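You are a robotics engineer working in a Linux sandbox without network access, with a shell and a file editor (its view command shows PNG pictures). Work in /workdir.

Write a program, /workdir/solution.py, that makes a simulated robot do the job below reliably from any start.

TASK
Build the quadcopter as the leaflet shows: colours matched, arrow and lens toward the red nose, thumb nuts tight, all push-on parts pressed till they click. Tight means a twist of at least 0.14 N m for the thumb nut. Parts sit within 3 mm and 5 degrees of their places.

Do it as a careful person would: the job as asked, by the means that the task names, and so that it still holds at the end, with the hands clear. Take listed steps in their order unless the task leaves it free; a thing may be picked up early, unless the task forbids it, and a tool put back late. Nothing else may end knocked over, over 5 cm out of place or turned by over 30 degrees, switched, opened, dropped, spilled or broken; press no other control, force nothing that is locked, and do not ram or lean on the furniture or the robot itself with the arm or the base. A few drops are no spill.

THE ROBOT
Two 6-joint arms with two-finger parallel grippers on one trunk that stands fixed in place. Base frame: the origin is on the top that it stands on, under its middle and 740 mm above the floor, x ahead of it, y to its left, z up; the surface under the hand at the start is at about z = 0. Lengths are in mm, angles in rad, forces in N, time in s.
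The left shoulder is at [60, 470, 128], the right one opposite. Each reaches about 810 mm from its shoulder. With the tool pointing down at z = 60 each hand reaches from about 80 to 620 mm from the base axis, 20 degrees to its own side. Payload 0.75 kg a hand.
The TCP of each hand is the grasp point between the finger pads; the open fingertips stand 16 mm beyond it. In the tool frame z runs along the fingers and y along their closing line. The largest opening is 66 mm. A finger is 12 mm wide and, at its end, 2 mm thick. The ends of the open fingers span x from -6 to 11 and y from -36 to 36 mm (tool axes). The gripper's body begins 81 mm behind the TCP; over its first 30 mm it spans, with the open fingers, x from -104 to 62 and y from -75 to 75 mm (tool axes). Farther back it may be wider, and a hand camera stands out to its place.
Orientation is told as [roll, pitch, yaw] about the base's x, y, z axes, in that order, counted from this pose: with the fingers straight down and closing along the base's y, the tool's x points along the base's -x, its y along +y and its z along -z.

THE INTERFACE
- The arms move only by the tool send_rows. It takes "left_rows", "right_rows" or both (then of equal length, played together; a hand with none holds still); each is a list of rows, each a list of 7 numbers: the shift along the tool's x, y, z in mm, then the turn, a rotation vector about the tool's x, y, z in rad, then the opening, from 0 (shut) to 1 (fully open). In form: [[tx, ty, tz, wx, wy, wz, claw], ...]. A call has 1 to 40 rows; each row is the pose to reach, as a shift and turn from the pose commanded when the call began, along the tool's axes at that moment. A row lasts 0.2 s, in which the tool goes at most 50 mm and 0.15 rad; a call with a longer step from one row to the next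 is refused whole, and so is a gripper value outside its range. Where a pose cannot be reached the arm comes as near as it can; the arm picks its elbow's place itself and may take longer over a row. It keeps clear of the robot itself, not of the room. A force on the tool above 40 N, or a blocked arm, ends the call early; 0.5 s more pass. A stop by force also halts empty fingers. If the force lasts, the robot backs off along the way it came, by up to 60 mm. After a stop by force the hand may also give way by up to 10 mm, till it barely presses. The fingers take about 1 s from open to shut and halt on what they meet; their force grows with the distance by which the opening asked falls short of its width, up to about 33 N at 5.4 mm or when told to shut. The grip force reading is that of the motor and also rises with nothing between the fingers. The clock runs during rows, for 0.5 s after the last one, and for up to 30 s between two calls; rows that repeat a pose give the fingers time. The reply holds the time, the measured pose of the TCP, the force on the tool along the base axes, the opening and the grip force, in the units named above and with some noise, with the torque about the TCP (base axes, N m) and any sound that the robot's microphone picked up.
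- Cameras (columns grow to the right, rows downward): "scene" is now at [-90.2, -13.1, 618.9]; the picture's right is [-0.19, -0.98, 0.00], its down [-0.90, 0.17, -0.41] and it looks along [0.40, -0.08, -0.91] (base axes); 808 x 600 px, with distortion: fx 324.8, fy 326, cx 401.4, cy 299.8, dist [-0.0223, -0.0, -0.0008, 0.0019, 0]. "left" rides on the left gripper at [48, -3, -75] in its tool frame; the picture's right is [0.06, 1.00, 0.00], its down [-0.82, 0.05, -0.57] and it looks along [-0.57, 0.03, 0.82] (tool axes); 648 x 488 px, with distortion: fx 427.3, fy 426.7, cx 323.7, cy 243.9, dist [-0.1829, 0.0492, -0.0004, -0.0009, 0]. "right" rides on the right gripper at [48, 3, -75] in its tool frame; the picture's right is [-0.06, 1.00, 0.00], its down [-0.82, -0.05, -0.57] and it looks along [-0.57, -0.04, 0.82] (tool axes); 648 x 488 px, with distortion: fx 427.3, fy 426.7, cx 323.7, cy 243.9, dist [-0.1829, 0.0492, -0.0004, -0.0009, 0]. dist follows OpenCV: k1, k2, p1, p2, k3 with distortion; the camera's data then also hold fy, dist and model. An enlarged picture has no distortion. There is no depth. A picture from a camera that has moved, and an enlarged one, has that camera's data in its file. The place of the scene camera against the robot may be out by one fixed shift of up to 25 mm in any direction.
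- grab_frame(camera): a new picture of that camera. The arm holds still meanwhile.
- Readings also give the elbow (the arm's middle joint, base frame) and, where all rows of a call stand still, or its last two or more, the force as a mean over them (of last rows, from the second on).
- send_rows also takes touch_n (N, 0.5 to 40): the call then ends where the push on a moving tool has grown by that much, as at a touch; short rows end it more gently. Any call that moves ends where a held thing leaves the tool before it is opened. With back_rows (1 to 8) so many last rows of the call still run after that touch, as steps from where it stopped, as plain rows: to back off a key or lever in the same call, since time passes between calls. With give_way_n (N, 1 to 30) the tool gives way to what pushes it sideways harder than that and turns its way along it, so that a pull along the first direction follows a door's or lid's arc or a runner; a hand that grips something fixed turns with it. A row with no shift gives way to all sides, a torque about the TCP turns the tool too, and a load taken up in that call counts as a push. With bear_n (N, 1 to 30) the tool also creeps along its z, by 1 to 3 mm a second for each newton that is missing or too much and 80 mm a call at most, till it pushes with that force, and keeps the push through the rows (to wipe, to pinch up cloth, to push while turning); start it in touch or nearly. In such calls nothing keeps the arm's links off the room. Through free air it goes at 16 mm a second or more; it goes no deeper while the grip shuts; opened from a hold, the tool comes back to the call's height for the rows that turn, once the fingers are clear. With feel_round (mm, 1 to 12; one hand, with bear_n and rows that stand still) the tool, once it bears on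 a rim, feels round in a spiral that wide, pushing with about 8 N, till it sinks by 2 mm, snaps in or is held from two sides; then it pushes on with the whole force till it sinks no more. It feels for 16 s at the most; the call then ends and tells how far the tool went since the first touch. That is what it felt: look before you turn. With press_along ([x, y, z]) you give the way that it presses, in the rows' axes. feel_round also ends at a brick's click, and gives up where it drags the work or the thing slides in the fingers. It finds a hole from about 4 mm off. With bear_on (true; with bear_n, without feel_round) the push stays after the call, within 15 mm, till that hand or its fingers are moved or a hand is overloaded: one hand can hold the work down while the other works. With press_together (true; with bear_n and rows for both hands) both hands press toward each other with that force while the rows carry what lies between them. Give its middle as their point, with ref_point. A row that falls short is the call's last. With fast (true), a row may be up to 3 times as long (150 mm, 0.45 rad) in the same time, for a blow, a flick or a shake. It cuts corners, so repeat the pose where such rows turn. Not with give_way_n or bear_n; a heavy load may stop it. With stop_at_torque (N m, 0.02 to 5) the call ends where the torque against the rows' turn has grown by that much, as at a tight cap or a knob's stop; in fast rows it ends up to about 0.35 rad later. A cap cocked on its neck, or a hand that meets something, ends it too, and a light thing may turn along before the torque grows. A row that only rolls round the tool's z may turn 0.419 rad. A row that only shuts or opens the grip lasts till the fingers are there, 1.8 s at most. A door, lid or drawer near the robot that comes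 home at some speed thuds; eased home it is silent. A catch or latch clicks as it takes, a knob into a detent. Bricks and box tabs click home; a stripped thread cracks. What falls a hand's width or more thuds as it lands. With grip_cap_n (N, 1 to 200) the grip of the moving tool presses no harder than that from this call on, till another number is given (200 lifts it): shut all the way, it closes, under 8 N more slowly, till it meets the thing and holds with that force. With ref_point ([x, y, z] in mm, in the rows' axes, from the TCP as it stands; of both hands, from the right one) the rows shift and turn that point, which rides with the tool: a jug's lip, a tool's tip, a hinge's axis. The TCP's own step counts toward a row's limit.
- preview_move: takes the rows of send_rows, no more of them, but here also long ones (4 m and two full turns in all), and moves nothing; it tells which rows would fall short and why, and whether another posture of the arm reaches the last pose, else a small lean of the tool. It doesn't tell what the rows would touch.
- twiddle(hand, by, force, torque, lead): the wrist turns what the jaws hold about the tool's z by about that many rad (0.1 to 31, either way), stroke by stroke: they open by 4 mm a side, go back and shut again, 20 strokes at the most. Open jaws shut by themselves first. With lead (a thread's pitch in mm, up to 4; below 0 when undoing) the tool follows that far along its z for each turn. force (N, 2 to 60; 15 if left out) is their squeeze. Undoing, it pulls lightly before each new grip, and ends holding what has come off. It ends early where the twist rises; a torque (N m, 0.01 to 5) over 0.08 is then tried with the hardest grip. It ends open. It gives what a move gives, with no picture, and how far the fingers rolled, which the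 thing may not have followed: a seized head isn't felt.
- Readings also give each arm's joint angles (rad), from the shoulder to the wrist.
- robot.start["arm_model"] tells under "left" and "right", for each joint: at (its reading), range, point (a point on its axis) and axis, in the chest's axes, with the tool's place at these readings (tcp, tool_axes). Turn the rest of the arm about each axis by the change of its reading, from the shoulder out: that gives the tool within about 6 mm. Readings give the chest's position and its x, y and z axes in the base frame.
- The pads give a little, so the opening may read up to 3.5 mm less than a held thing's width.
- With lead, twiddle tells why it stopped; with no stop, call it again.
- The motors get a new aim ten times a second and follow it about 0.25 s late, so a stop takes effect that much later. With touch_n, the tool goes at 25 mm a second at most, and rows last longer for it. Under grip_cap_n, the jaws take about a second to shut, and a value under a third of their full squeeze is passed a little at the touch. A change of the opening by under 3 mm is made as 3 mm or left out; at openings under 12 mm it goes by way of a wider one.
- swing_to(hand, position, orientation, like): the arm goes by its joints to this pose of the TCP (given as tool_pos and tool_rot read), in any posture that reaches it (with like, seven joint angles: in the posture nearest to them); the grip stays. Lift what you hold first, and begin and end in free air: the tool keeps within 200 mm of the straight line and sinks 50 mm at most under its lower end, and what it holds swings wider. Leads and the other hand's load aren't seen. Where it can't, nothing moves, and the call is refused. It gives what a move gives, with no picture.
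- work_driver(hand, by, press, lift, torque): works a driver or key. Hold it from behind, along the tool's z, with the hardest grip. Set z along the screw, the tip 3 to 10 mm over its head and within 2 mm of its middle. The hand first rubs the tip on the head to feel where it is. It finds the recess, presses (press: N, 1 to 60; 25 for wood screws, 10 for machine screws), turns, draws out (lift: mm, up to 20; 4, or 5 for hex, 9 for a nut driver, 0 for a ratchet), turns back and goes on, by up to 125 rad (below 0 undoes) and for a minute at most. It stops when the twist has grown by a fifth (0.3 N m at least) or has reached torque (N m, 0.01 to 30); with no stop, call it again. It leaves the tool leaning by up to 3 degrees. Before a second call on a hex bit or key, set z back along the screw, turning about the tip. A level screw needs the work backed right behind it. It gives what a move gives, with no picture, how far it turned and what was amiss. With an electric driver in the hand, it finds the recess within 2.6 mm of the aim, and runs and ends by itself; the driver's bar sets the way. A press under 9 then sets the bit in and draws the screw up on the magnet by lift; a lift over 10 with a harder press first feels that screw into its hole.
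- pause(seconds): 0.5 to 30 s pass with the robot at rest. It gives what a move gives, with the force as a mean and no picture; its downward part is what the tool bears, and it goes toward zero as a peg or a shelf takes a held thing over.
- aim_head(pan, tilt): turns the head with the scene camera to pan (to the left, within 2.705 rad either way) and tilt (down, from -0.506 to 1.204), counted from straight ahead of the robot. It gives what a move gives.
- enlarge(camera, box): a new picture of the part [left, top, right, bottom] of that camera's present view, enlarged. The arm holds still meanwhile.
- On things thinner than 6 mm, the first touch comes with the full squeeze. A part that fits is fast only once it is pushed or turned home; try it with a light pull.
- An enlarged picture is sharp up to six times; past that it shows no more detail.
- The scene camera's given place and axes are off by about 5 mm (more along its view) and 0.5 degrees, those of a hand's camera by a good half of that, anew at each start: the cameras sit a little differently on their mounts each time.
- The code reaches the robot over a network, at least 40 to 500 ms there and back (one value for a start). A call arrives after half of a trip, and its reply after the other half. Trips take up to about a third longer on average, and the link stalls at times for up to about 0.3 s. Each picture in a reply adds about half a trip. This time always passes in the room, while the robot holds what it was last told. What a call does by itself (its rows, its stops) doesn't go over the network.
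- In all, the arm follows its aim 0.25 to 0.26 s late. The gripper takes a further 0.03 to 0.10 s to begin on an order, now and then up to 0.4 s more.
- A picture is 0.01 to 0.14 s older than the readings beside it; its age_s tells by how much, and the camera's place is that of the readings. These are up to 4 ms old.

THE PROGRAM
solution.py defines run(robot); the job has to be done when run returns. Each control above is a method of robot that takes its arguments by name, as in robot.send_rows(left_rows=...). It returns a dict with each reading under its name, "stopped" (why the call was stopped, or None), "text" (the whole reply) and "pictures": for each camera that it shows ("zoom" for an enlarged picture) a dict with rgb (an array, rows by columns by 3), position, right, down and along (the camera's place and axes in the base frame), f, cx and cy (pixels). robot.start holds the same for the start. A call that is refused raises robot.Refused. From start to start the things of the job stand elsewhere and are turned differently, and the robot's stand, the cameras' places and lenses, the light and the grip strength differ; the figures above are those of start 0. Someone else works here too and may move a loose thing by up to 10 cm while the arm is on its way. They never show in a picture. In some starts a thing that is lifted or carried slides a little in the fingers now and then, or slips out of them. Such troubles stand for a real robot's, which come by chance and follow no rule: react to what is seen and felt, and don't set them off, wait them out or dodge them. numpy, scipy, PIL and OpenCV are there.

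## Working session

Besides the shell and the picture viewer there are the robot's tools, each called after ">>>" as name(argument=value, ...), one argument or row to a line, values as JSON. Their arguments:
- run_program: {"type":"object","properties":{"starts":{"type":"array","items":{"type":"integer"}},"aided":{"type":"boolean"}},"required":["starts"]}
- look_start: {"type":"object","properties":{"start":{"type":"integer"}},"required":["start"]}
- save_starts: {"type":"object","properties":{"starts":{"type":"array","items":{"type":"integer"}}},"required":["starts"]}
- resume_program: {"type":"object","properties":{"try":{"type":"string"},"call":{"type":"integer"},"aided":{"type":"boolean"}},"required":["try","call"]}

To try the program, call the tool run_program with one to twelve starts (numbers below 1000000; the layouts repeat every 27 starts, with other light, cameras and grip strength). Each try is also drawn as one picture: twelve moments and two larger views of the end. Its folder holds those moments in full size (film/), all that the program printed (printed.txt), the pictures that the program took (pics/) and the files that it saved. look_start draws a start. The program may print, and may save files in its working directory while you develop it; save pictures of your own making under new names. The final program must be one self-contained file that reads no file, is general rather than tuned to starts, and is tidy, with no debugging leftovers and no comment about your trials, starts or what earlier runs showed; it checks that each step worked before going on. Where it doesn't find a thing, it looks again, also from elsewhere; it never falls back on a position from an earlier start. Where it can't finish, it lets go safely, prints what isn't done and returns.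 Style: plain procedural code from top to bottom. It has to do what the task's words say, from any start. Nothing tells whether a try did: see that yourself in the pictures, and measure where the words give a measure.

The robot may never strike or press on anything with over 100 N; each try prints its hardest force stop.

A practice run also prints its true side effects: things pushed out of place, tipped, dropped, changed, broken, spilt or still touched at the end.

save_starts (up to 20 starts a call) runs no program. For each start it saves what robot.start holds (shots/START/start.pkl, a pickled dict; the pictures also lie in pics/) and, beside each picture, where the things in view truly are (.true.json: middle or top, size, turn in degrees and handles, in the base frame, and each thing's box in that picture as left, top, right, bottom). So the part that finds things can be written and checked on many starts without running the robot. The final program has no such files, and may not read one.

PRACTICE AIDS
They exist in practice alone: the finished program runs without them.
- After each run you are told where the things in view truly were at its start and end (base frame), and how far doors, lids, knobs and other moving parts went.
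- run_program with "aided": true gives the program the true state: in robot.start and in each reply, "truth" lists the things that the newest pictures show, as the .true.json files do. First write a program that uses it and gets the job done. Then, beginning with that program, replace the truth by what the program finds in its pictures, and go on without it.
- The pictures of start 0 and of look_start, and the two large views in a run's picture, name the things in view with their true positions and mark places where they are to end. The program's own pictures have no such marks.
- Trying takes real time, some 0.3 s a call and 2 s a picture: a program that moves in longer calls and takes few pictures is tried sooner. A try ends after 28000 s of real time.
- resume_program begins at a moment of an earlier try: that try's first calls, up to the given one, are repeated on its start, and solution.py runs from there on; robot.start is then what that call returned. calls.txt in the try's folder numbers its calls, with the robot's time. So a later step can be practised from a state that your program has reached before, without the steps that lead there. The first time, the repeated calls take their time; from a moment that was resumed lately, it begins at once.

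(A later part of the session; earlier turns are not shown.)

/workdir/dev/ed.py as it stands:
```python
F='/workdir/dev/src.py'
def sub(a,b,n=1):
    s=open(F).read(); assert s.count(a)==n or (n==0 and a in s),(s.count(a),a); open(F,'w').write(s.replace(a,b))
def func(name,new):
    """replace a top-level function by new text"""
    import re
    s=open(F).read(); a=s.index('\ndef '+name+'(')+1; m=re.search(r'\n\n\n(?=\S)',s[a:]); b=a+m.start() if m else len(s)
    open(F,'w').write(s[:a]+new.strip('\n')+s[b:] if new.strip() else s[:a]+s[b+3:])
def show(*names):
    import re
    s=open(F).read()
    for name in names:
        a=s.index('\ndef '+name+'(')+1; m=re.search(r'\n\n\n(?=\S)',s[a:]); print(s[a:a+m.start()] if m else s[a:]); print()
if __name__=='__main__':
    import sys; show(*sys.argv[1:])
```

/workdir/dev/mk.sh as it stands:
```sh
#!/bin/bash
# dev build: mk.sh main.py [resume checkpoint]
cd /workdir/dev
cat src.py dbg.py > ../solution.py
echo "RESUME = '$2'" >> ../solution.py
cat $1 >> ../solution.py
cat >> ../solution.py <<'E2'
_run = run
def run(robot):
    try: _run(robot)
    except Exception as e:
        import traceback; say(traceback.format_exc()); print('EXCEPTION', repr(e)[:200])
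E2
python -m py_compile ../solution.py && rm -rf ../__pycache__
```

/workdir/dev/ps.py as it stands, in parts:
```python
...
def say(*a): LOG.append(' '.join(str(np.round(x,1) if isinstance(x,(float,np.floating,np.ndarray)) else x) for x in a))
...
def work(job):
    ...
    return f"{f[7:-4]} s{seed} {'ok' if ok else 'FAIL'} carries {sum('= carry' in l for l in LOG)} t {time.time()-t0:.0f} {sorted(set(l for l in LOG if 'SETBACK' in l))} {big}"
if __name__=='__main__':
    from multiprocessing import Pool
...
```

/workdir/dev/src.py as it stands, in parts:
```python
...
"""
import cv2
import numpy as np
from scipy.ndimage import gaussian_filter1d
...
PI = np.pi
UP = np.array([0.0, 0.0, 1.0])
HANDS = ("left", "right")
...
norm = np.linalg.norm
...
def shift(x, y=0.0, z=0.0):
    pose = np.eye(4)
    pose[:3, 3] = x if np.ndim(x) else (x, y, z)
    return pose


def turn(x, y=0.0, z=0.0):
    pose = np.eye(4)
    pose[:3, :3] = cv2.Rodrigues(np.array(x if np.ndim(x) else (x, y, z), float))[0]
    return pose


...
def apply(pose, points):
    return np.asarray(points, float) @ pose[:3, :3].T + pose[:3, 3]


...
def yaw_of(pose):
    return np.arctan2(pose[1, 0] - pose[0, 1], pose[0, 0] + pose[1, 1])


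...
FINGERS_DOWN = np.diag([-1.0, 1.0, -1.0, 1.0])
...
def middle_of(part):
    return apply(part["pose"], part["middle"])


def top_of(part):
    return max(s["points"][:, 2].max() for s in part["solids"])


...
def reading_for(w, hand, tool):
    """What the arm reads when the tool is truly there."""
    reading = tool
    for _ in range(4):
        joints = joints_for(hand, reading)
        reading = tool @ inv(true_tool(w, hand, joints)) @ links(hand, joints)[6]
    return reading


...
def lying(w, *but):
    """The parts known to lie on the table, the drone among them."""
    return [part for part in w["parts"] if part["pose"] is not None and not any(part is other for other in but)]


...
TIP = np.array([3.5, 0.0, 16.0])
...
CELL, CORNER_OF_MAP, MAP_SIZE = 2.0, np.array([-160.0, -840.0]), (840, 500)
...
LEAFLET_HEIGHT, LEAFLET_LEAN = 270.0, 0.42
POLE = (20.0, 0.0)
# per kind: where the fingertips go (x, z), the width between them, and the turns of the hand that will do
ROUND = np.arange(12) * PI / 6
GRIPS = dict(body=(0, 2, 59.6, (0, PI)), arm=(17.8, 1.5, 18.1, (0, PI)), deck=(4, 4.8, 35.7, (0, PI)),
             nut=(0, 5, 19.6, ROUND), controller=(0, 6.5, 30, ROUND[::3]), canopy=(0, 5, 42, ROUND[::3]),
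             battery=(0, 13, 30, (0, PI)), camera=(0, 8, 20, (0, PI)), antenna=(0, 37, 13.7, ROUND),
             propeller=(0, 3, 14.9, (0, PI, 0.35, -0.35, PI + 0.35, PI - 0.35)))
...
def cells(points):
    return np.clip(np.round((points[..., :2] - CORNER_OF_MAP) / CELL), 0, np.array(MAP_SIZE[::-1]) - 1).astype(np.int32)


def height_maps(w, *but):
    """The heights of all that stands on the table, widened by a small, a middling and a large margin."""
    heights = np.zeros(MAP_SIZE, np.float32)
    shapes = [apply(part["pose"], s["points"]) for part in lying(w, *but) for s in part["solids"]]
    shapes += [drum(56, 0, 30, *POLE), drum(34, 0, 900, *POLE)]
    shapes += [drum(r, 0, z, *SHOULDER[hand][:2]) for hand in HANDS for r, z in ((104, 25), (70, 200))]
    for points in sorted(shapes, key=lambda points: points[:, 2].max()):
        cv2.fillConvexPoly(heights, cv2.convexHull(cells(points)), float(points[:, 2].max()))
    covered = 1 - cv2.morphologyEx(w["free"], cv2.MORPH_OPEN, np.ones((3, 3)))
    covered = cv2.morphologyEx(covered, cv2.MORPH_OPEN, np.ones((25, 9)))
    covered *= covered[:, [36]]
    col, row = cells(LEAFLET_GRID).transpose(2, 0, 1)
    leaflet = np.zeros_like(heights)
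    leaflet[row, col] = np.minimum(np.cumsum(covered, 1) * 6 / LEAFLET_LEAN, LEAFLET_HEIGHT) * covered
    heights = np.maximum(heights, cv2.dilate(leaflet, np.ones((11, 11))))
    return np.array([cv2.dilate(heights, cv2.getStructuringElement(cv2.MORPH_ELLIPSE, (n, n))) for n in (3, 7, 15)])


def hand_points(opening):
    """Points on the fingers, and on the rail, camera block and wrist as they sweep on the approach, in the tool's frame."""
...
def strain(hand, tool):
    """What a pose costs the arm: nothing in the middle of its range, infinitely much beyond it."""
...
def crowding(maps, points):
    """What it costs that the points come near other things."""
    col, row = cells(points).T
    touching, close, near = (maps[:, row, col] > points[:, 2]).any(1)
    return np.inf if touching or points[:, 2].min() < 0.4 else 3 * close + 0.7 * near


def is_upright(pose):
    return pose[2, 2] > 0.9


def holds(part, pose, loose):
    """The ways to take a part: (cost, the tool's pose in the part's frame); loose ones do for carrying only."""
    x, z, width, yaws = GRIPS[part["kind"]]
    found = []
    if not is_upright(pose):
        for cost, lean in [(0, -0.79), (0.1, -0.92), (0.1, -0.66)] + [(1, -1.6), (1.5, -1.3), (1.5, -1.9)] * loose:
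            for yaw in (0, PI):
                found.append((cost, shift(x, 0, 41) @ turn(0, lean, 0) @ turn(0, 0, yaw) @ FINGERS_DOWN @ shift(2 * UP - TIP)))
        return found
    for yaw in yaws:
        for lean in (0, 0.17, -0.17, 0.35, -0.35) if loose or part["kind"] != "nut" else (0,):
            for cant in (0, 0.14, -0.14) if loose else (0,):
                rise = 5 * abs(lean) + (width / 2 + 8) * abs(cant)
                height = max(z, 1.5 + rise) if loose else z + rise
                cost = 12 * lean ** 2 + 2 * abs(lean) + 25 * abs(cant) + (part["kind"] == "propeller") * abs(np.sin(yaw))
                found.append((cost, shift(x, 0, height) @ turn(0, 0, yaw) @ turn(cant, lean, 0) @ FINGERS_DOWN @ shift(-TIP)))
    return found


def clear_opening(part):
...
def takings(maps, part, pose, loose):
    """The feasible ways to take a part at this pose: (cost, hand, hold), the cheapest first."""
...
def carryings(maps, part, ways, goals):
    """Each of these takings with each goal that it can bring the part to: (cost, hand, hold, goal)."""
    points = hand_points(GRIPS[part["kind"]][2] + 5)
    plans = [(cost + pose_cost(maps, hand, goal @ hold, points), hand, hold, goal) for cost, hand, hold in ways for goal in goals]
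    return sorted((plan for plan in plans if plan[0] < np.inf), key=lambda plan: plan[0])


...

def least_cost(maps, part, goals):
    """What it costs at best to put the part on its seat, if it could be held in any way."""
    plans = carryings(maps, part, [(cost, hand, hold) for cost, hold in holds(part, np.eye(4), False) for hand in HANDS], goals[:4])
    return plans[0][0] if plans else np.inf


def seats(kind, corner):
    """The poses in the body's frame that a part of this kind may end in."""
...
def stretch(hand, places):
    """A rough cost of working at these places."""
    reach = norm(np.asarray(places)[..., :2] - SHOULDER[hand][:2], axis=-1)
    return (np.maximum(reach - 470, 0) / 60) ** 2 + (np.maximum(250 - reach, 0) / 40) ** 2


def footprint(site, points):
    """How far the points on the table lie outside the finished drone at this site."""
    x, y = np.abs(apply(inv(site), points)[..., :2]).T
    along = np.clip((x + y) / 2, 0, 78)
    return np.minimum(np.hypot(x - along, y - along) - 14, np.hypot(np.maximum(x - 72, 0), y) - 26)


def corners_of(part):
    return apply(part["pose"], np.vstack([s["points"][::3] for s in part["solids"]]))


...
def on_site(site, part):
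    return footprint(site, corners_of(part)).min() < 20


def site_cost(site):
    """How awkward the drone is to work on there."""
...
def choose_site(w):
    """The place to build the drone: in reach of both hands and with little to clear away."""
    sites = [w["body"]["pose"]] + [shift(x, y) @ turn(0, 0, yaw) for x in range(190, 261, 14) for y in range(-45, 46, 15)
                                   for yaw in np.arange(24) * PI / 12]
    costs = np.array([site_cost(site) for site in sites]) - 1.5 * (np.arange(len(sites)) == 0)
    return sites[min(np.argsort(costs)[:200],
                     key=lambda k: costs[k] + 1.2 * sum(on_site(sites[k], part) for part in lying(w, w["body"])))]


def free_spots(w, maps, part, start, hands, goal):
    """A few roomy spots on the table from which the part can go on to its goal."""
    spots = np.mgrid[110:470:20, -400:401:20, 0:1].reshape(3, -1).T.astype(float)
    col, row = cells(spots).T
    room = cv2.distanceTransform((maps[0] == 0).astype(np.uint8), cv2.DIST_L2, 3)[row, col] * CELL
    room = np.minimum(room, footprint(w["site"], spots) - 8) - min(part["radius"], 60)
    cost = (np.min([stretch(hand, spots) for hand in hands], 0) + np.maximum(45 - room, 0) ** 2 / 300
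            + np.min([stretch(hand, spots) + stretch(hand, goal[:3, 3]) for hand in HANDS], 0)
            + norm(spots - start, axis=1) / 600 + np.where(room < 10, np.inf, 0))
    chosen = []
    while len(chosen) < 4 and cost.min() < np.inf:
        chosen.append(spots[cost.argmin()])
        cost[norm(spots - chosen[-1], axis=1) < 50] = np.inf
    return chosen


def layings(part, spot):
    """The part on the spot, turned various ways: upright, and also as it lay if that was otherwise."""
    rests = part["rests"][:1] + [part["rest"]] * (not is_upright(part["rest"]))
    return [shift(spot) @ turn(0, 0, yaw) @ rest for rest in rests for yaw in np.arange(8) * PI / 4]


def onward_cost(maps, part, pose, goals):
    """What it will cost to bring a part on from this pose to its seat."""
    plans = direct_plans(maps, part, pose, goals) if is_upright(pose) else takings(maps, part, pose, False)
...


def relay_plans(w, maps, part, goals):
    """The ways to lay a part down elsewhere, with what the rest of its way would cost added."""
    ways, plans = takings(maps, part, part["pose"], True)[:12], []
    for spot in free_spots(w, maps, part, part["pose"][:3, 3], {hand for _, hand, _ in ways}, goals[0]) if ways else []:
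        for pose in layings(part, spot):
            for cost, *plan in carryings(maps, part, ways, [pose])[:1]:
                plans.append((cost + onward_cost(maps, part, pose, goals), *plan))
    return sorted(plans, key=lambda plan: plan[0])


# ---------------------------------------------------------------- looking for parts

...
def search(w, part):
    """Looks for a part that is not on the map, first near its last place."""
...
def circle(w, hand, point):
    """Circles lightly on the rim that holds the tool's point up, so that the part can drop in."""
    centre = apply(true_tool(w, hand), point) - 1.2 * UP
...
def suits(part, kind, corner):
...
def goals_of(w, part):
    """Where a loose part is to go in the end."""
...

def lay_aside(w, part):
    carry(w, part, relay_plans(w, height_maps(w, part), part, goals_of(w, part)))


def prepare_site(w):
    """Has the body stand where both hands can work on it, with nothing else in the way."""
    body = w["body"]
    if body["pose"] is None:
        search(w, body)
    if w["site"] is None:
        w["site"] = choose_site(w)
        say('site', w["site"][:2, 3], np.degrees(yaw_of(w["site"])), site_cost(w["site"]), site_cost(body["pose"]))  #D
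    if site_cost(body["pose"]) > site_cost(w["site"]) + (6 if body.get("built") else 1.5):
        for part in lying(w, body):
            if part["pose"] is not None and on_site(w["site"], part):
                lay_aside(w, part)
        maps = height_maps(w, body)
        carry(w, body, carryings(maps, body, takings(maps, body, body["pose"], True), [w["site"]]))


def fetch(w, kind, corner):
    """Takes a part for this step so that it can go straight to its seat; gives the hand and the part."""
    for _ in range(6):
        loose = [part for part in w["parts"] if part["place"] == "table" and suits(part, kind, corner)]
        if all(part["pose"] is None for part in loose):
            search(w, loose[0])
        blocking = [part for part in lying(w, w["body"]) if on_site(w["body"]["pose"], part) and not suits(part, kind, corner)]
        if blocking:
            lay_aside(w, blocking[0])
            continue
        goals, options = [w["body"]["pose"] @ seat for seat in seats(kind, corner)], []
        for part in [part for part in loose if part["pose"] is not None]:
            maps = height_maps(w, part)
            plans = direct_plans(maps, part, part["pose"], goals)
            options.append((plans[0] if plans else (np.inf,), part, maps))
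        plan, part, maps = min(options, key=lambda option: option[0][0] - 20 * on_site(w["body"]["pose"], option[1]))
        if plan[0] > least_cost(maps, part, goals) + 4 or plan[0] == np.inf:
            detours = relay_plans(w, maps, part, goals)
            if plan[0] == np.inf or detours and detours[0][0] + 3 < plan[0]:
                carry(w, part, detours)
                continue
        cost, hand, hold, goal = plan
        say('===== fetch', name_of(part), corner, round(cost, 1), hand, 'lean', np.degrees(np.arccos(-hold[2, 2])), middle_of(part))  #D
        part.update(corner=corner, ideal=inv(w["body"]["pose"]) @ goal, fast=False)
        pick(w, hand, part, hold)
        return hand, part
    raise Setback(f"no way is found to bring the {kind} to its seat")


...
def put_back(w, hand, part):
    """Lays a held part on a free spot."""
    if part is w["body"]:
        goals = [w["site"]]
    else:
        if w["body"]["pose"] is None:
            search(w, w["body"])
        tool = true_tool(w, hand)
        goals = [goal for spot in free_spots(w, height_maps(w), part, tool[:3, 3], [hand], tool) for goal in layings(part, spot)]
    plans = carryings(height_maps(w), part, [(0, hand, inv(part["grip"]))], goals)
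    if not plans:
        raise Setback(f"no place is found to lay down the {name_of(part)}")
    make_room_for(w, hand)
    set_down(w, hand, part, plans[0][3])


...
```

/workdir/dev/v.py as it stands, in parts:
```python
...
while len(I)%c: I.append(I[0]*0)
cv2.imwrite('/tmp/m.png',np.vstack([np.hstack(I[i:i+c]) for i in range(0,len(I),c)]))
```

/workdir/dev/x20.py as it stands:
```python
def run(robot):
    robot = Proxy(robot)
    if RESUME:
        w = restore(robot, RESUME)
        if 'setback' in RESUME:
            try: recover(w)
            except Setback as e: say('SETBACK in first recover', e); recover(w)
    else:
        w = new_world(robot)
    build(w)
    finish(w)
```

```bash
cd /workdir/dev; python ps.py 1 9 > /tmp/ps.txt; grep -c " ok " /tmp/ps.txt; grep -vE " ok .*\[\] \[" /tmp/ps.txt | cut -c1-260; grep -oE "carries [0-9]+" /tmp/ps.txt | sort -k2 -n | uniq -c | tr '\n' ' '
```

```text
125
044_start42 s1 FAIL carries 5 t 4 ['SETBACK propeller 3 no way is found to move the orange propeller'] []
044_start32 s2 FAIL carries 3 t 3 ['SETBACK camera None no way is found to move the camera'] []
044_start33 s2 FAIL carries 2 t 2 ['SETBACK nut 1 no way is found to move the battery'] []
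044_start36 s2 FAIL carries 2 t 2 ['SETBACK antenna None no way is found to move the antenna'] ['carry camera 40.7 right [ 302.2 -104.8   11. ] [ 305.4']
044_start42 s2 FAIL carries 4 t 2 ['SETBACK nut 1 no way is found to move the camera'] ['carry antenna 24.6 right [124.2  48.8   7.7] [ 310. -3']
012_start4 s3 FAIL carries 3 t 2 ['SETBACK arm 3 no way is found to move the orange arm'] []
044_start32 s3 FAIL carries 2 t 1 ['SETBACK nut 1 no way is found to move the antenna'] []
012_start1 s5 FAIL carries 3 t 2 ['SETBACK arm 3 no way is found to move the orange arm'] []
044_start28 s5 FAIL carries 3 t 2 ['SETBACK arm 3 no way is found to move the orange arm'] []
044_start32 s6 FAIL carries 3 t 4 ['SETBACK camera None no way is found to move the camera'] []
044_start36 s6 FAIL carries 3 t 3 ['SETBACK nut 1 no way is found to move the camera'] ['carry antenna 16.5 left [112.4  73.2   7.6] [ 87. 140.']
044_start42 s6 FAIL carries 5 t 4 ['SETBACK antenna None no way is found to move the antenna'] ['carry camera 40.0 right [ 260.  -108.3   10.9] [ 225.4']
012_start4 s7 FAIL carries 7 t 5 ['SETBACK nut 2 no way is found to move the orange propeller'] []
012_start7 s7 FAIL carries 1 t 2 ['SETBACK nut 3 no way is found to move the orange propeller'] []
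044_start31 s7 FAIL carries 7 t 5 ['SETBACK nut 2 no way is found to move the orange propeller'] []
044_start36 s7 FAIL carries 2 t 1 ['SETBACK deck None no way is found to move the deck'] []
044_start42 s7 FAIL carries 4 t 2 ['SETBACK nut 1 no way is found to move the camera'] ['carry antenna 16.7 right [121.1  61.6   7.7] [ 133. -2']
044_start32 s8 FAIL carries 2 t 2 ['SETBACK nut 3 no way is found to move the antenna'] []
044_start36 s8 FAIL carries 2 t 2 ['SETBACK nut 3 no way is found to move the camera'] ['carry antenna 17.8 right [109.8  88.9   7.6] [ 107. -1']
      1 carries 1      13 carries 2      25 carries 3      47 carries 4      31 carries 5      11 carries 6      10 carries 7       6 carries 8 
```

```bash
cd /workdir/dev; cat > ps2.py <<'E'
import sys
src=open('/workdir/dev/ps.py').read().split("if __name__")[0]; exec(src)
import builtins
ims=[]
_carry=carry
def carry(w,part,plans):
    try: _carry(w,part,plans)
    except Setback:
        if not w.get('drawn'):
            w['drawn']=1; m=height_maps(w); mp=height_maps(w,part)
            I=cv2.cvtColor((np.minimum(m[0],60)*4).astype(np.uint8),cv2.COLOR_GRAY2BGR)
            for q in cells(corners_of(part)): cv2.circle(I,tuple(map(int,q)),1,(0,0,255),-1)
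            c=cells(middle_of(part)); I=cv2.getRectSubPix(I,(160,160),tuple(map(float,c))); I=cv2.resize(I,(320,320))
            t=takings(mp,part,part['pose'],True)
            cv2.putText(I,f"{part['kind']} {middle_of(part)[:2].astype(int)} t{len(t)}",(2,14),0,.5,(0,255,255)); ims.append(I)
        raise
for l in open('/tmp/ps.txt'):
    if 'FAIL' in l and len(ims)<20:
        a,s=l.split()[:2]; work((f'/tmp/w_{a}.pkl',int(s[1:])))
while len(ims)%5: ims.append(ims[0]*0)
cv2.imwrite('/tmp/m.png',np.vstack([np.hstack(ims[i:i+5]) for i in range(0,len(ims),5)]))
E
python ps2.py
```

```text
(no output)
```

View /tmp/m.png

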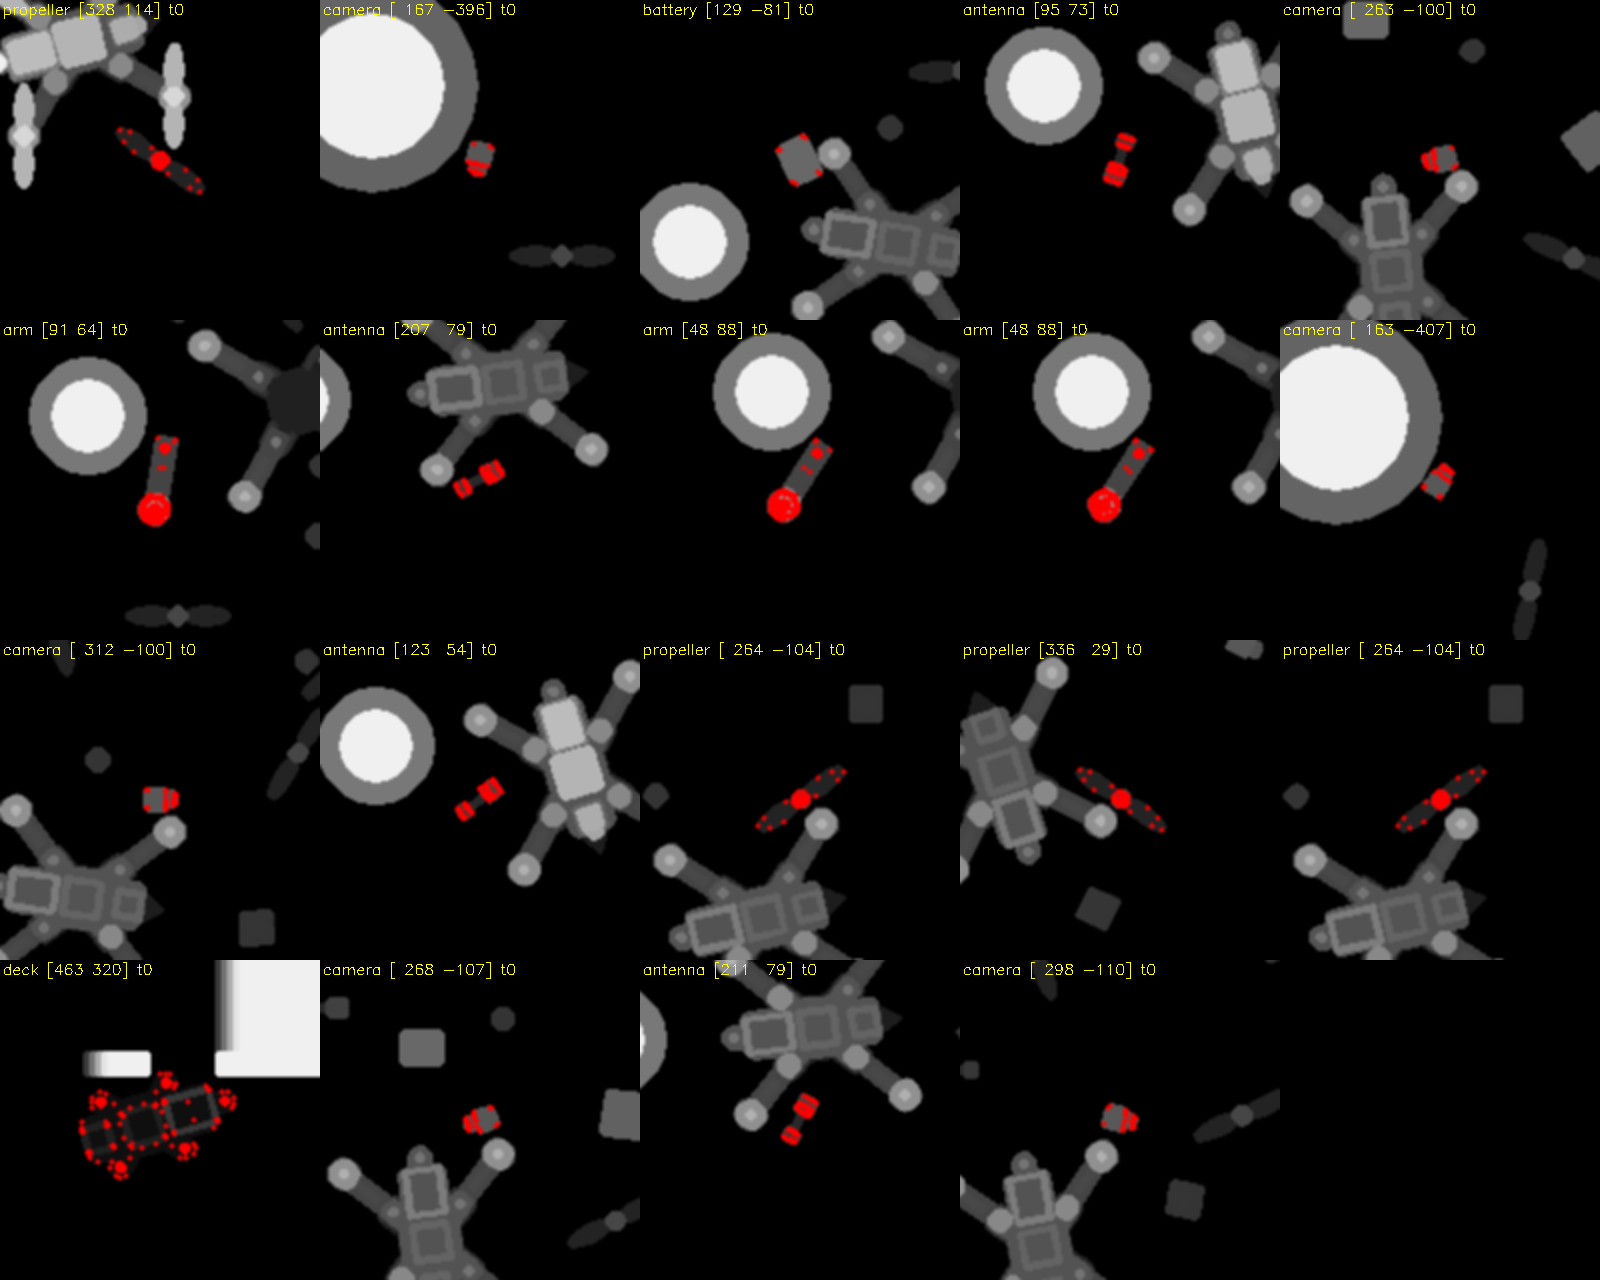

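```bash
cd /workdir/dev; python - <<'E'
from ed import *
func('on_site','''def on_site(site, part, extra=0.0):
    """Whether a part lies too near the drone at this site, which may swing round a little as its nuts come tight."""
    corners = corners_of(part)
    margin = 20 + extra * (1 + (part["kind"] == "propeller"))
    return min(footprint(site @ turn(0, 0, -0.018 * extra * k), corners).min() for k in (0, 1)) < margin
''')
sub('''1.2 * sum(on_site(sites[k], part) for''','''1.2 * sum(on_site(sites[k], part, ROOM) for''')
sub('''if part["pose"] is not None and on_site(w["site"], part):''','''if part["pose"] is not None and on_site(w["site"], part, ROOM):''')
sub('''        blocking = [part for part in lying(w, w["body"]) if on_site(w["body"]["pose"], part) and not suits(part, kind, corner)]
''','''        blocking = [part for part in lying(w, w["body"]) if not suits(part, kind, corner)
                    and on_site(w["body"]["pose"], part, ROOM * (kind == "arm"))]
''')
sub('POLE = (20.0, 0.0)\n','POLE, ROOM = (20.0, 0.0), 14.0\n')
sub('''    room = np.minimum(room, footprint(w["site"], spots) - 8) - min(part["radius"], 60)''','''    site = w["body"]["pose"] if w["body"].get("built") else w["site"]
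    room = np.minimum(room, norm(spots - site[:3, 3], axis=1) - 155) - min(part["radius"], 60)''')
sub('''    covered *= covered[:, [36]]
''','''    covered[:, 36::-1] = np.cumprod(covered[:, 36::-1], 1)
    covered *= covered[:, [36]]
''')
func('holds','''def holds(part, pose, loose):
    """The ways to take a part: (cost, the tool's pose in the part's frame); loose ones do for carrying only."""
    x, z, width, yaws = GRIPS[part["kind"]]
    cants, found = (0, 0.14, -0.14, 0.28, -0.28) if loose else (0,), []
    if not is_upright(pose):
        for cost, lean in [(0, -0.79), (0.1, -0.92), (0.1, -0.66)] + [(1, -1.6), (1.5, -1.3), (1.5, -1.9), (3, -2.2)] * loose:
            for yaw, cant in product((0, PI), cants):
                found.append((cost + 10 * abs(cant),
                              shift(x, 0, 41) @ turn(0, 0, cant) @ turn(0, lean, 0) @ turn(0, 0, yaw) @ FINGERS_DOWN @ shift(2 * UP - TIP)))
        return found
    leans = (0, 0.17, -0.17, 0.35, -0.35, 0.55, -0.55)[:7 if loose else 1 if part["kind"] == "nut" else 5]
    for yaw, lean, cant in product(yaws, leans, cants):
        rise = 5 * abs(lean) + (width / 2 + 8) * abs(cant)
        height = max(z, 1.5 + rise) if loose else z + rise
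        cost = 12 * lean ** 2 + 2 * abs(lean) + 25 * abs(cant) + (part["kind"] == "propeller") * abs(np.sin(yaw))
        if height + (width / 2) * abs(cant) < min(top_of(part), 9 if part["kind"] in ("arm", "deck", "body") else 99) - 1:
            found.append((cost, shift(x, 0, height) @ turn(0, 0, yaw) @ turn(cant, lean, 0) @ FINGERS_DOWN @ shift(-TIP)))
    return found
''')
sub('import cv2\n','from itertools import product\n\nimport cv2\n')
E
python ps.py 1 9 > /tmp/ps.txt; grep -c " ok " /tmp/ps.txt; grep -vE " ok .*\[\] \[" /tmp/ps.txt | cut -c1-200; grep -oE "carries [0-9]+" /tmp/ps.txt | sort -k2 -n | uniq -c | tr '\n' ' '; python ps2.py
```

```text
141
012_start3 s2 FAIL carries 59 t 38 ['SETBACK nut 1 no way is found to bring the nut to its seat'] ['carry nut 40.0 right [ 410.  -160.     6.5] [ 410. -16', 'carry nut 40.0 right [ 410.  -160.     6.5
044_start30 s2 FAIL carries 59 t 42 ['SETBACK nut 1 no way is found to bring the nut to its seat'] ['carry nut 40.0 right [ 410.  -160.     6.5] [ 410. -16', 'carry nut 40.0 right [ 410.  -160.     6.
044_start32 s6 FAIL carries 4 t 3 ['SETBACK camera None no way is found to move the camera'] ['carry antenna 17.2 right [217.3  86.    7.8] [ 133. -2']
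     10 carries 3      40 carries 4      41 carries 5      17 carries 6      20 carries 7       8 carries 8       6 carries 9       2 carries 59 
Still running in the background as job /tmp/bash_jobs.1000/bf8d8e237cb9 (pid 7603).
```

View /tmp/m.png

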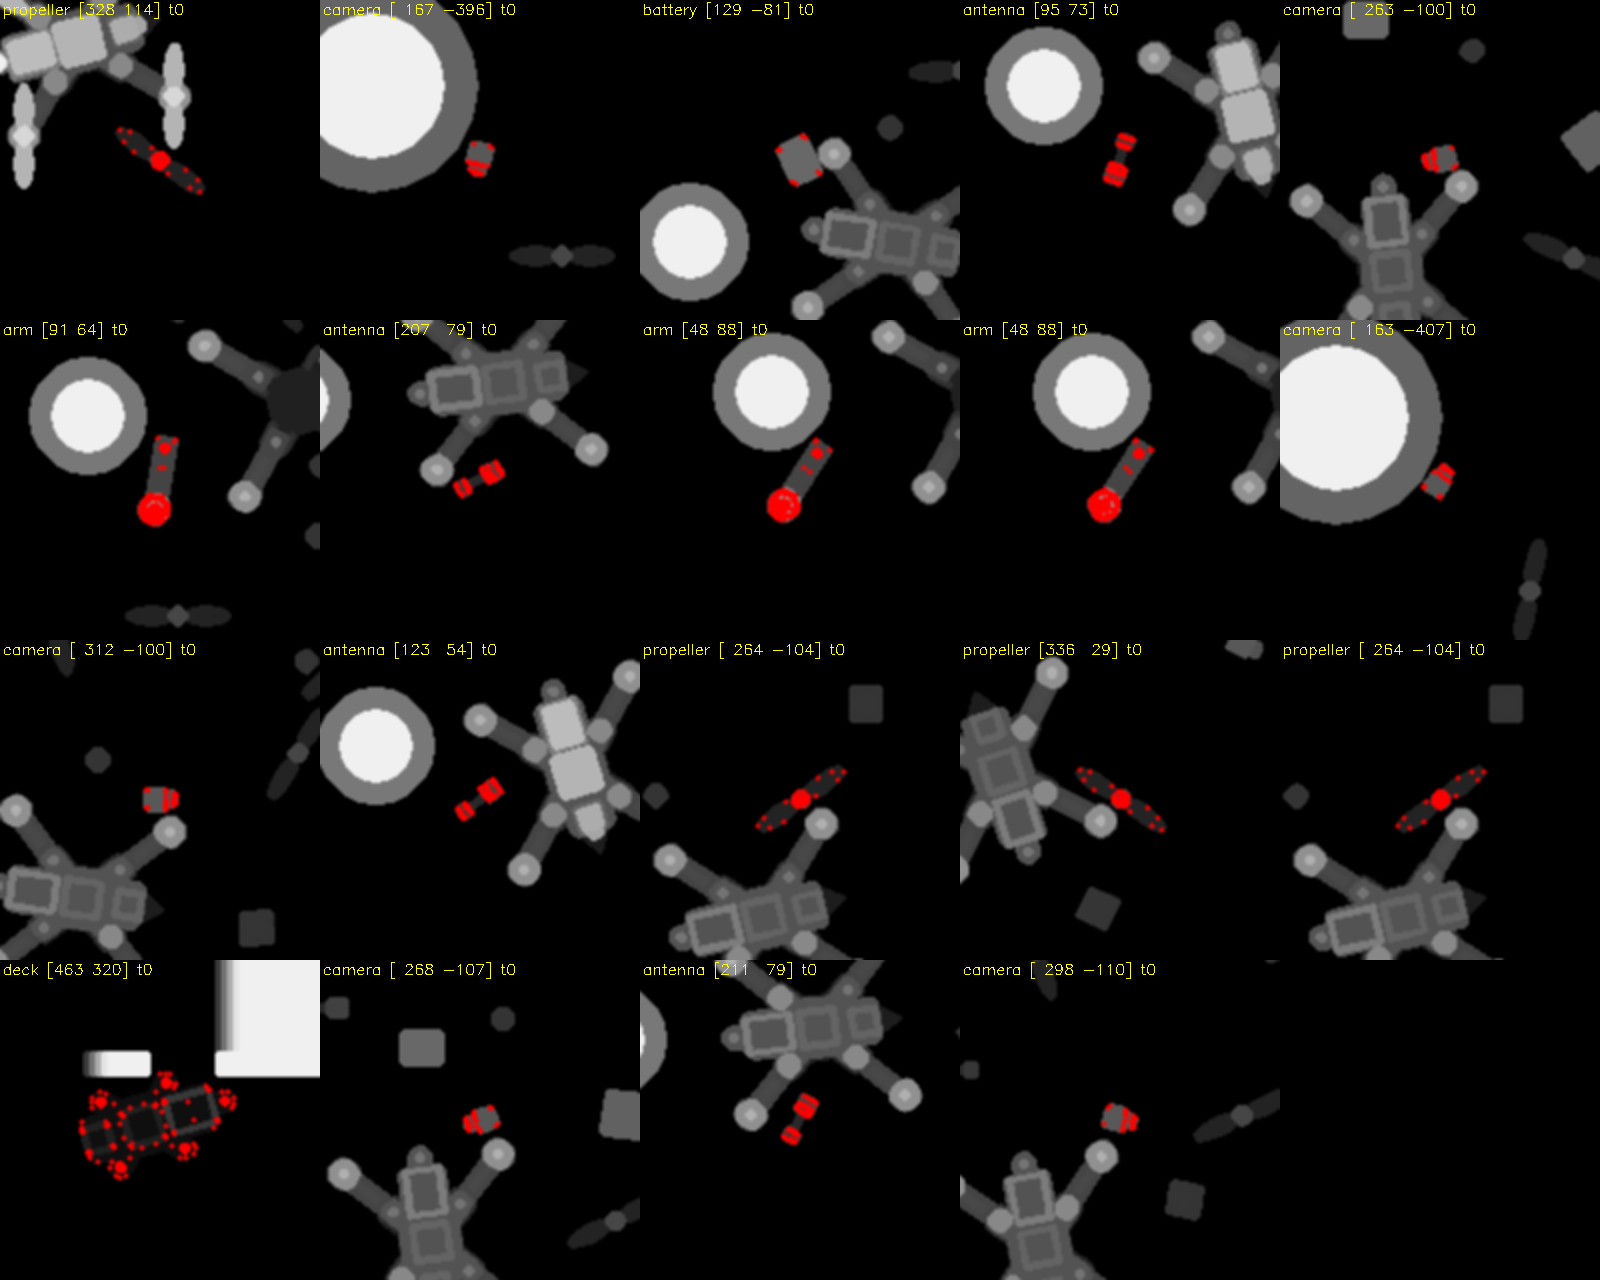

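```bash
cd /workdir/dev; kill -- -$(cat /tmp/bash_jobs.1000/bf8d8e237cb9/pid) 2>/dev/null; cat > /tmp/t.py <<'E'
exec(open('/workdir/dev/ps.py').read().split("if __name__")[0])
import builtins
P=builtins.print
_c=carry
def carry(w,part,plans):
    if plans and plans[0][0]>=40 and part['kind']=='nut':
        b=w['body']['pose']; P(b[:3,3],np.degrees(yaw_of(b)),site_cost(b),site_cost(w['site']))
        maps=height_maps(w,part); pts=hand_points(24.6)
        for g in [b@s for s in seats('nut',1)]:
            for h in HANDS:
                t=g@holds(part,np.eye(4),False)[0][1]; q=apply(t,pts); col,row=cells(q).T; bad=maps[0][row,col]>q[:,2]
                P(h,g[:3,3],round(strain(h,t),1),crowding(maps,q),pts[bad][:2].tolist())
        raise SystemExit
    _c(w,part,plans)
work(('/tmp/w_012_start3.pkl',2))
E
python /tmp/t.py | cut -c1-150 | head -14
```

```text
[219.74  47.27   0.2 ] -75.67732062619517 9.79645481882883 8.237827746870485
left [244.2   88.52  21.3 ] 0.0 inf [[9.5, 12.3, 16.0], [9.897446772397961, 12.3, 13.916830710189997]]
right [244.2   88.52  21.3 ] inf inf [[9.5, 12.3, 16.0], [9.897446772397961, 12.3, 13.916830710189997]]
left [244.2   88.52  21.3 ] 0.1 inf [[-1.740073300327238, 15.615685867248423, 13.916830710189997], [2.5, 14.3, 16.0]]
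right [244.2   88.52  21.3 ] inf inf [[-1.740073300327238, 15.615685867248423, 13.916830710189997], [2.5, 14.3, 16.0]]
left [244.2   88.52  21.3 ] inf inf [[-1.740073300327238, 12.3, 13.916830710189997], [-1.0, 14.3, 16.0]]
right [244.2   88.52  21.3 ] inf inf [[-1.740073300327238, 12.3, 13.916830710189997], [-1.0, 14.3, 16.0]]
left [244.2   88.52  21.3 ] 0.0 inf [[-1.740073300327238, 15.615685867248423, 13.916830710189997]]
right [244.2   88.52  21.3 ] inf inf [[-1.740073300327238, 15.615685867248423, 13.916830710189997]]
left [244.2   88.52  21.3 ] 0.0 0.7 []
right [244.2   88.52  21.3 ] inf 0.7 []
left [244.2   88.52  21.3 ] 0.0 3.7 []
right [244.2   88.52  21.3 ] inf 3.7 []
left [244.2   88.52  21.3 ] 0.0 inf [[-1.740073300327238, -12.3, 13.916830710189997], [-1.740073300327238, -15.615685867248423, 13.916830710189997]]
```

```bash
cd /workdir/dev; python - <<'E'
from ed import *
func('on_site','''def clearance(site, kind, points, extra):
    """The room between the points and the drone at this site, which may swing round a little as its nuts come tight."""
    margin = 20 + extra * (1 + (kind == "propeller"))
    return np.minimum(footprint(site, points), footprint(site @ turn(0, 0, -0.018 * extra), points)) - margin


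def on_site(site, part, extra=0.0):
    return clearance(site, part["kind"], corners_of(part), extra).min() < 0
''')
func('least_cost','''def least_cost(maps, part, goals, hands=HANDS):
    """What it costs at best to put the part on its seat, if it could be held in any way."""
    plans = carryings(maps, part, [(cost, hand, hold) for cost, hold in holds(part, np.eye(4), False) for hand in hands], goals[:4])
    return plans[0][0] if plans else np.inf
''')
func('free_spots','''def free_spots(w, maps, part, start, hands, onward):
    """A few roomy spots on the table for one of the hands to lay the part on; onward: each hand's cost at the seat."""
    spots = np.mgrid[110:470:20, -400:401:20, 0:1].reshape(3, -1).T.astype(float)
    col, row = cells(spots).T
    room = cv2.distanceTransform((maps[0] == 0).astype(np.uint8), cv2.DIST_L2, 3)[row, col] * CELL
    site = w["body"]["pose"] if w["body"].get("built") else w["site"]
    room = np.minimum(room, clearance(site, part["kind"], spots, ROOM) + 10) - min(part["radius"], 60)
    cost = (np.min([stretch(hand, spots) for hand in hands], 0) + np.maximum(35 - room, 0) ** 2 / 200
            + np.min([2 * stretch(hand, spots) + min(onward[hand], 99) for hand in HANDS], 0)
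            + norm(spots - start, axis=1) / 600 + np.where(room < 10, np.inf, 0))
    chosen = []
    while len(chosen) < 5 and cost.min() < np.inf:
        chosen.append(spots[cost.argmin()])
        cost[norm(spots - chosen[-1], axis=1) < 50] = np.inf
    return chosen
''')
func('relay_plans','''def relay_plans(w, maps, part, goals):
    """The ways to lay a part down elsewhere, with what the rest of its way would cost added."""
    ways, plans = takings(maps, part, part["pose"], True), []
    ways = ways[:8] + [way for way in ways[8:] if abs(way[2][2, 2]) < 0.97][:12]
    onward = {hand: least_cost(maps, part, goals, [hand]) for hand in HANDS}
    for spot in free_spots(w, maps, part, part["pose"][:3, 3], {hand for _, hand, _ in ways}, onward) if ways else []:
        for pose in layings(part, spot):
            for cost, *plan in carryings(maps, part, ways, [pose])[:1]:
                plans.append((cost + onward_cost(maps, part, pose, goals), *plan))
    return sorted(plans, key=lambda plan: plan[0])
''')
sub('''free_spots(w, height_maps(w), part, tool[:3, 3], [hand], tool) for goal in layings(part, spot)]''','''free_spots(w, height_maps(w), part, tool[:3, 3], [hand], dict.fromkeys(HANDS, 0))
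                 for goal in layings(part, spot)]''')
E
(timeout 560 python ps.py 0 3 > /tmp/ps.txt); grep -c " ok " /tmp/ps.txt; grep -vE " ok .*\[\] \[\]" /tmp/ps.txt | cut -c1-200; grep -oE "carries [0-9]+" /tmp/ps.txt | sort -k2 -n | uniq -c | tr '\n' ' '
```

```text
54
044_start33 s0 ok carries 7 t 10 ['SETBACK arm 0 no way is found to bring the arm to its seat'] ['carry orange arm 40.0 left [233.4 155.2  19.4] [287. 3']
044_start36 s0 ok carries 5 t 7 [] ['carry antenna 18.7 left [105.1  80.1   7.6] [ 126.2 -1']
044_start39 s0 ok carries 5 t 8 [] ['carry antenna 16.2 left [290.8 488.6   7.7] [310. 377.']
012_start4 s1 ok carries 9 t 11 [] ['carry antenna 16.5 left [577.9 276.6   7.6] [433.8 243']
044_start31 s1 ok carries 9 t 12 [] ['carry antenna 16.5 left [579.3 276.3   7.6] [433.8 243']
044_start36 s1 ok carries 5 t 7 [] ['carry antenna 18.5 right [97.2 78.4  7.6] [ 133. -140.']
044_start38 s1 ok carries 5 t 7 [] ['carry antenna 16.5 left [250.4 506.8   7.7] [310. 377.']
012_start4 s2 ok carries 8 t 11 [] ['carry antenna 16.5 left [581.8 267.2   7.6] [433.8 263']
044_start31 s2 ok carries 8 t 9 [] ['carry antenna 16.5 left [583.2 266.9   7.6] [433.8 263']
044_start32 s2 ok carries 4 t 4 [] ['carry camera 12.7 right [ 167.3 -396.8   11. ] [ 290. ']
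044_start38 s2 ok carries 5 t 8 [] ['carry antenna 16.5 left [247.3 505.7   7.7] [310. 377.']
044_start42 s2 ok carries 7 t 7 [] ['carry antenna 19.5 right [124.2  48.8   7.7] [ 153.8 -']
      8 carries 3      11 carries 4      16 carries 5       8 carries 6       7 carries 7       2 carries 8       2 carries 9 
```

```bash
cd /workdir/dev; python - <<'E'
from ed import *
func('prepare_site','''def clear_site(w, site, extra, step=None):
    """Lays aside what lies on the site, but for the parts that this step takes anyway."""
    for part in lying(w, w["body"]):
        if part["pose"] is not None and on_site(site, part, extra) and not (step and suits(part, *step)):
            carry(w, part, relay_plans(w, height_maps(w, part), part, goals_of(w, part)))


def prepare_site(w, kind, corner):
    """Has the body stand where both hands can work on it, with nothing else in the way."""
    body = w["body"]
    if body["pose"] is None:
        search(w, body)
    if w["site"] is None:
        w["site"] = choose_site(w)
        say('site', w["site"][:2, 3], np.degrees(yaw_of(w["site"])), site_cost(w["site"]), site_cost(body["pose"]))  #D
    if site_cost(body["pose"]) > site_cost(w["site"]) + (6 if body.get("built") else 1.5):
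        clear_site(w, w["site"], 0)
        maps = height_maps(w, body)
        carry(w, body, carryings(maps, body, takings(maps, body, body["pose"], True), [w["site"]]))
    clear_site(w, body["pose"], 0 if body.get("built") else ROOM, (kind, corner))
''')
func('lay_aside','')
sub('''        blocking = [part for part in lying(w, w["body"]) if not suits(part, kind, corner)
                    and on_site(w["body"]["pose"], part, ROOM * (kind == "arm"))]
        if blocking:
            lay_aside(w, blocking[0])
            continue
''','')
sub('''    for _ in range(6):
        loose =''','''    for _ in range(4):
        loose =''')
sub('''    prepare_site(w)
''','''    prepare_site(w, kind, corner)
''')
E
(timeout 560 python ps.py 0 1 > /tmp/ps.txt); grep -c " ok " /tmp/ps.txt; grep -vE " ok .*\[\] \[\]" /tmp/ps.txt | cut -c1-200; ./mk.sh x20.py
```

```text
18
044_start33 s0 ok carries 7 t 9 [] ['carry orange arm 40.0 left [233.4 155.2  19.4] [287. 3']
044_start36 s0 ok carries 5 t 6 [] ['carry antenna 18.7 left [105.1  80.1   7.6] [ 126.2 -1']
044_start39 s0 ok carries 5 t 8 [] ['carry antenna 16.2 left [290.8 488.6   7.7] [310. 377.']
044_start42 s0 ok carries 7 t 7 [] ['carry antenna 17.9 right [129.2  57.4   7.7] [ 133. -2']
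```

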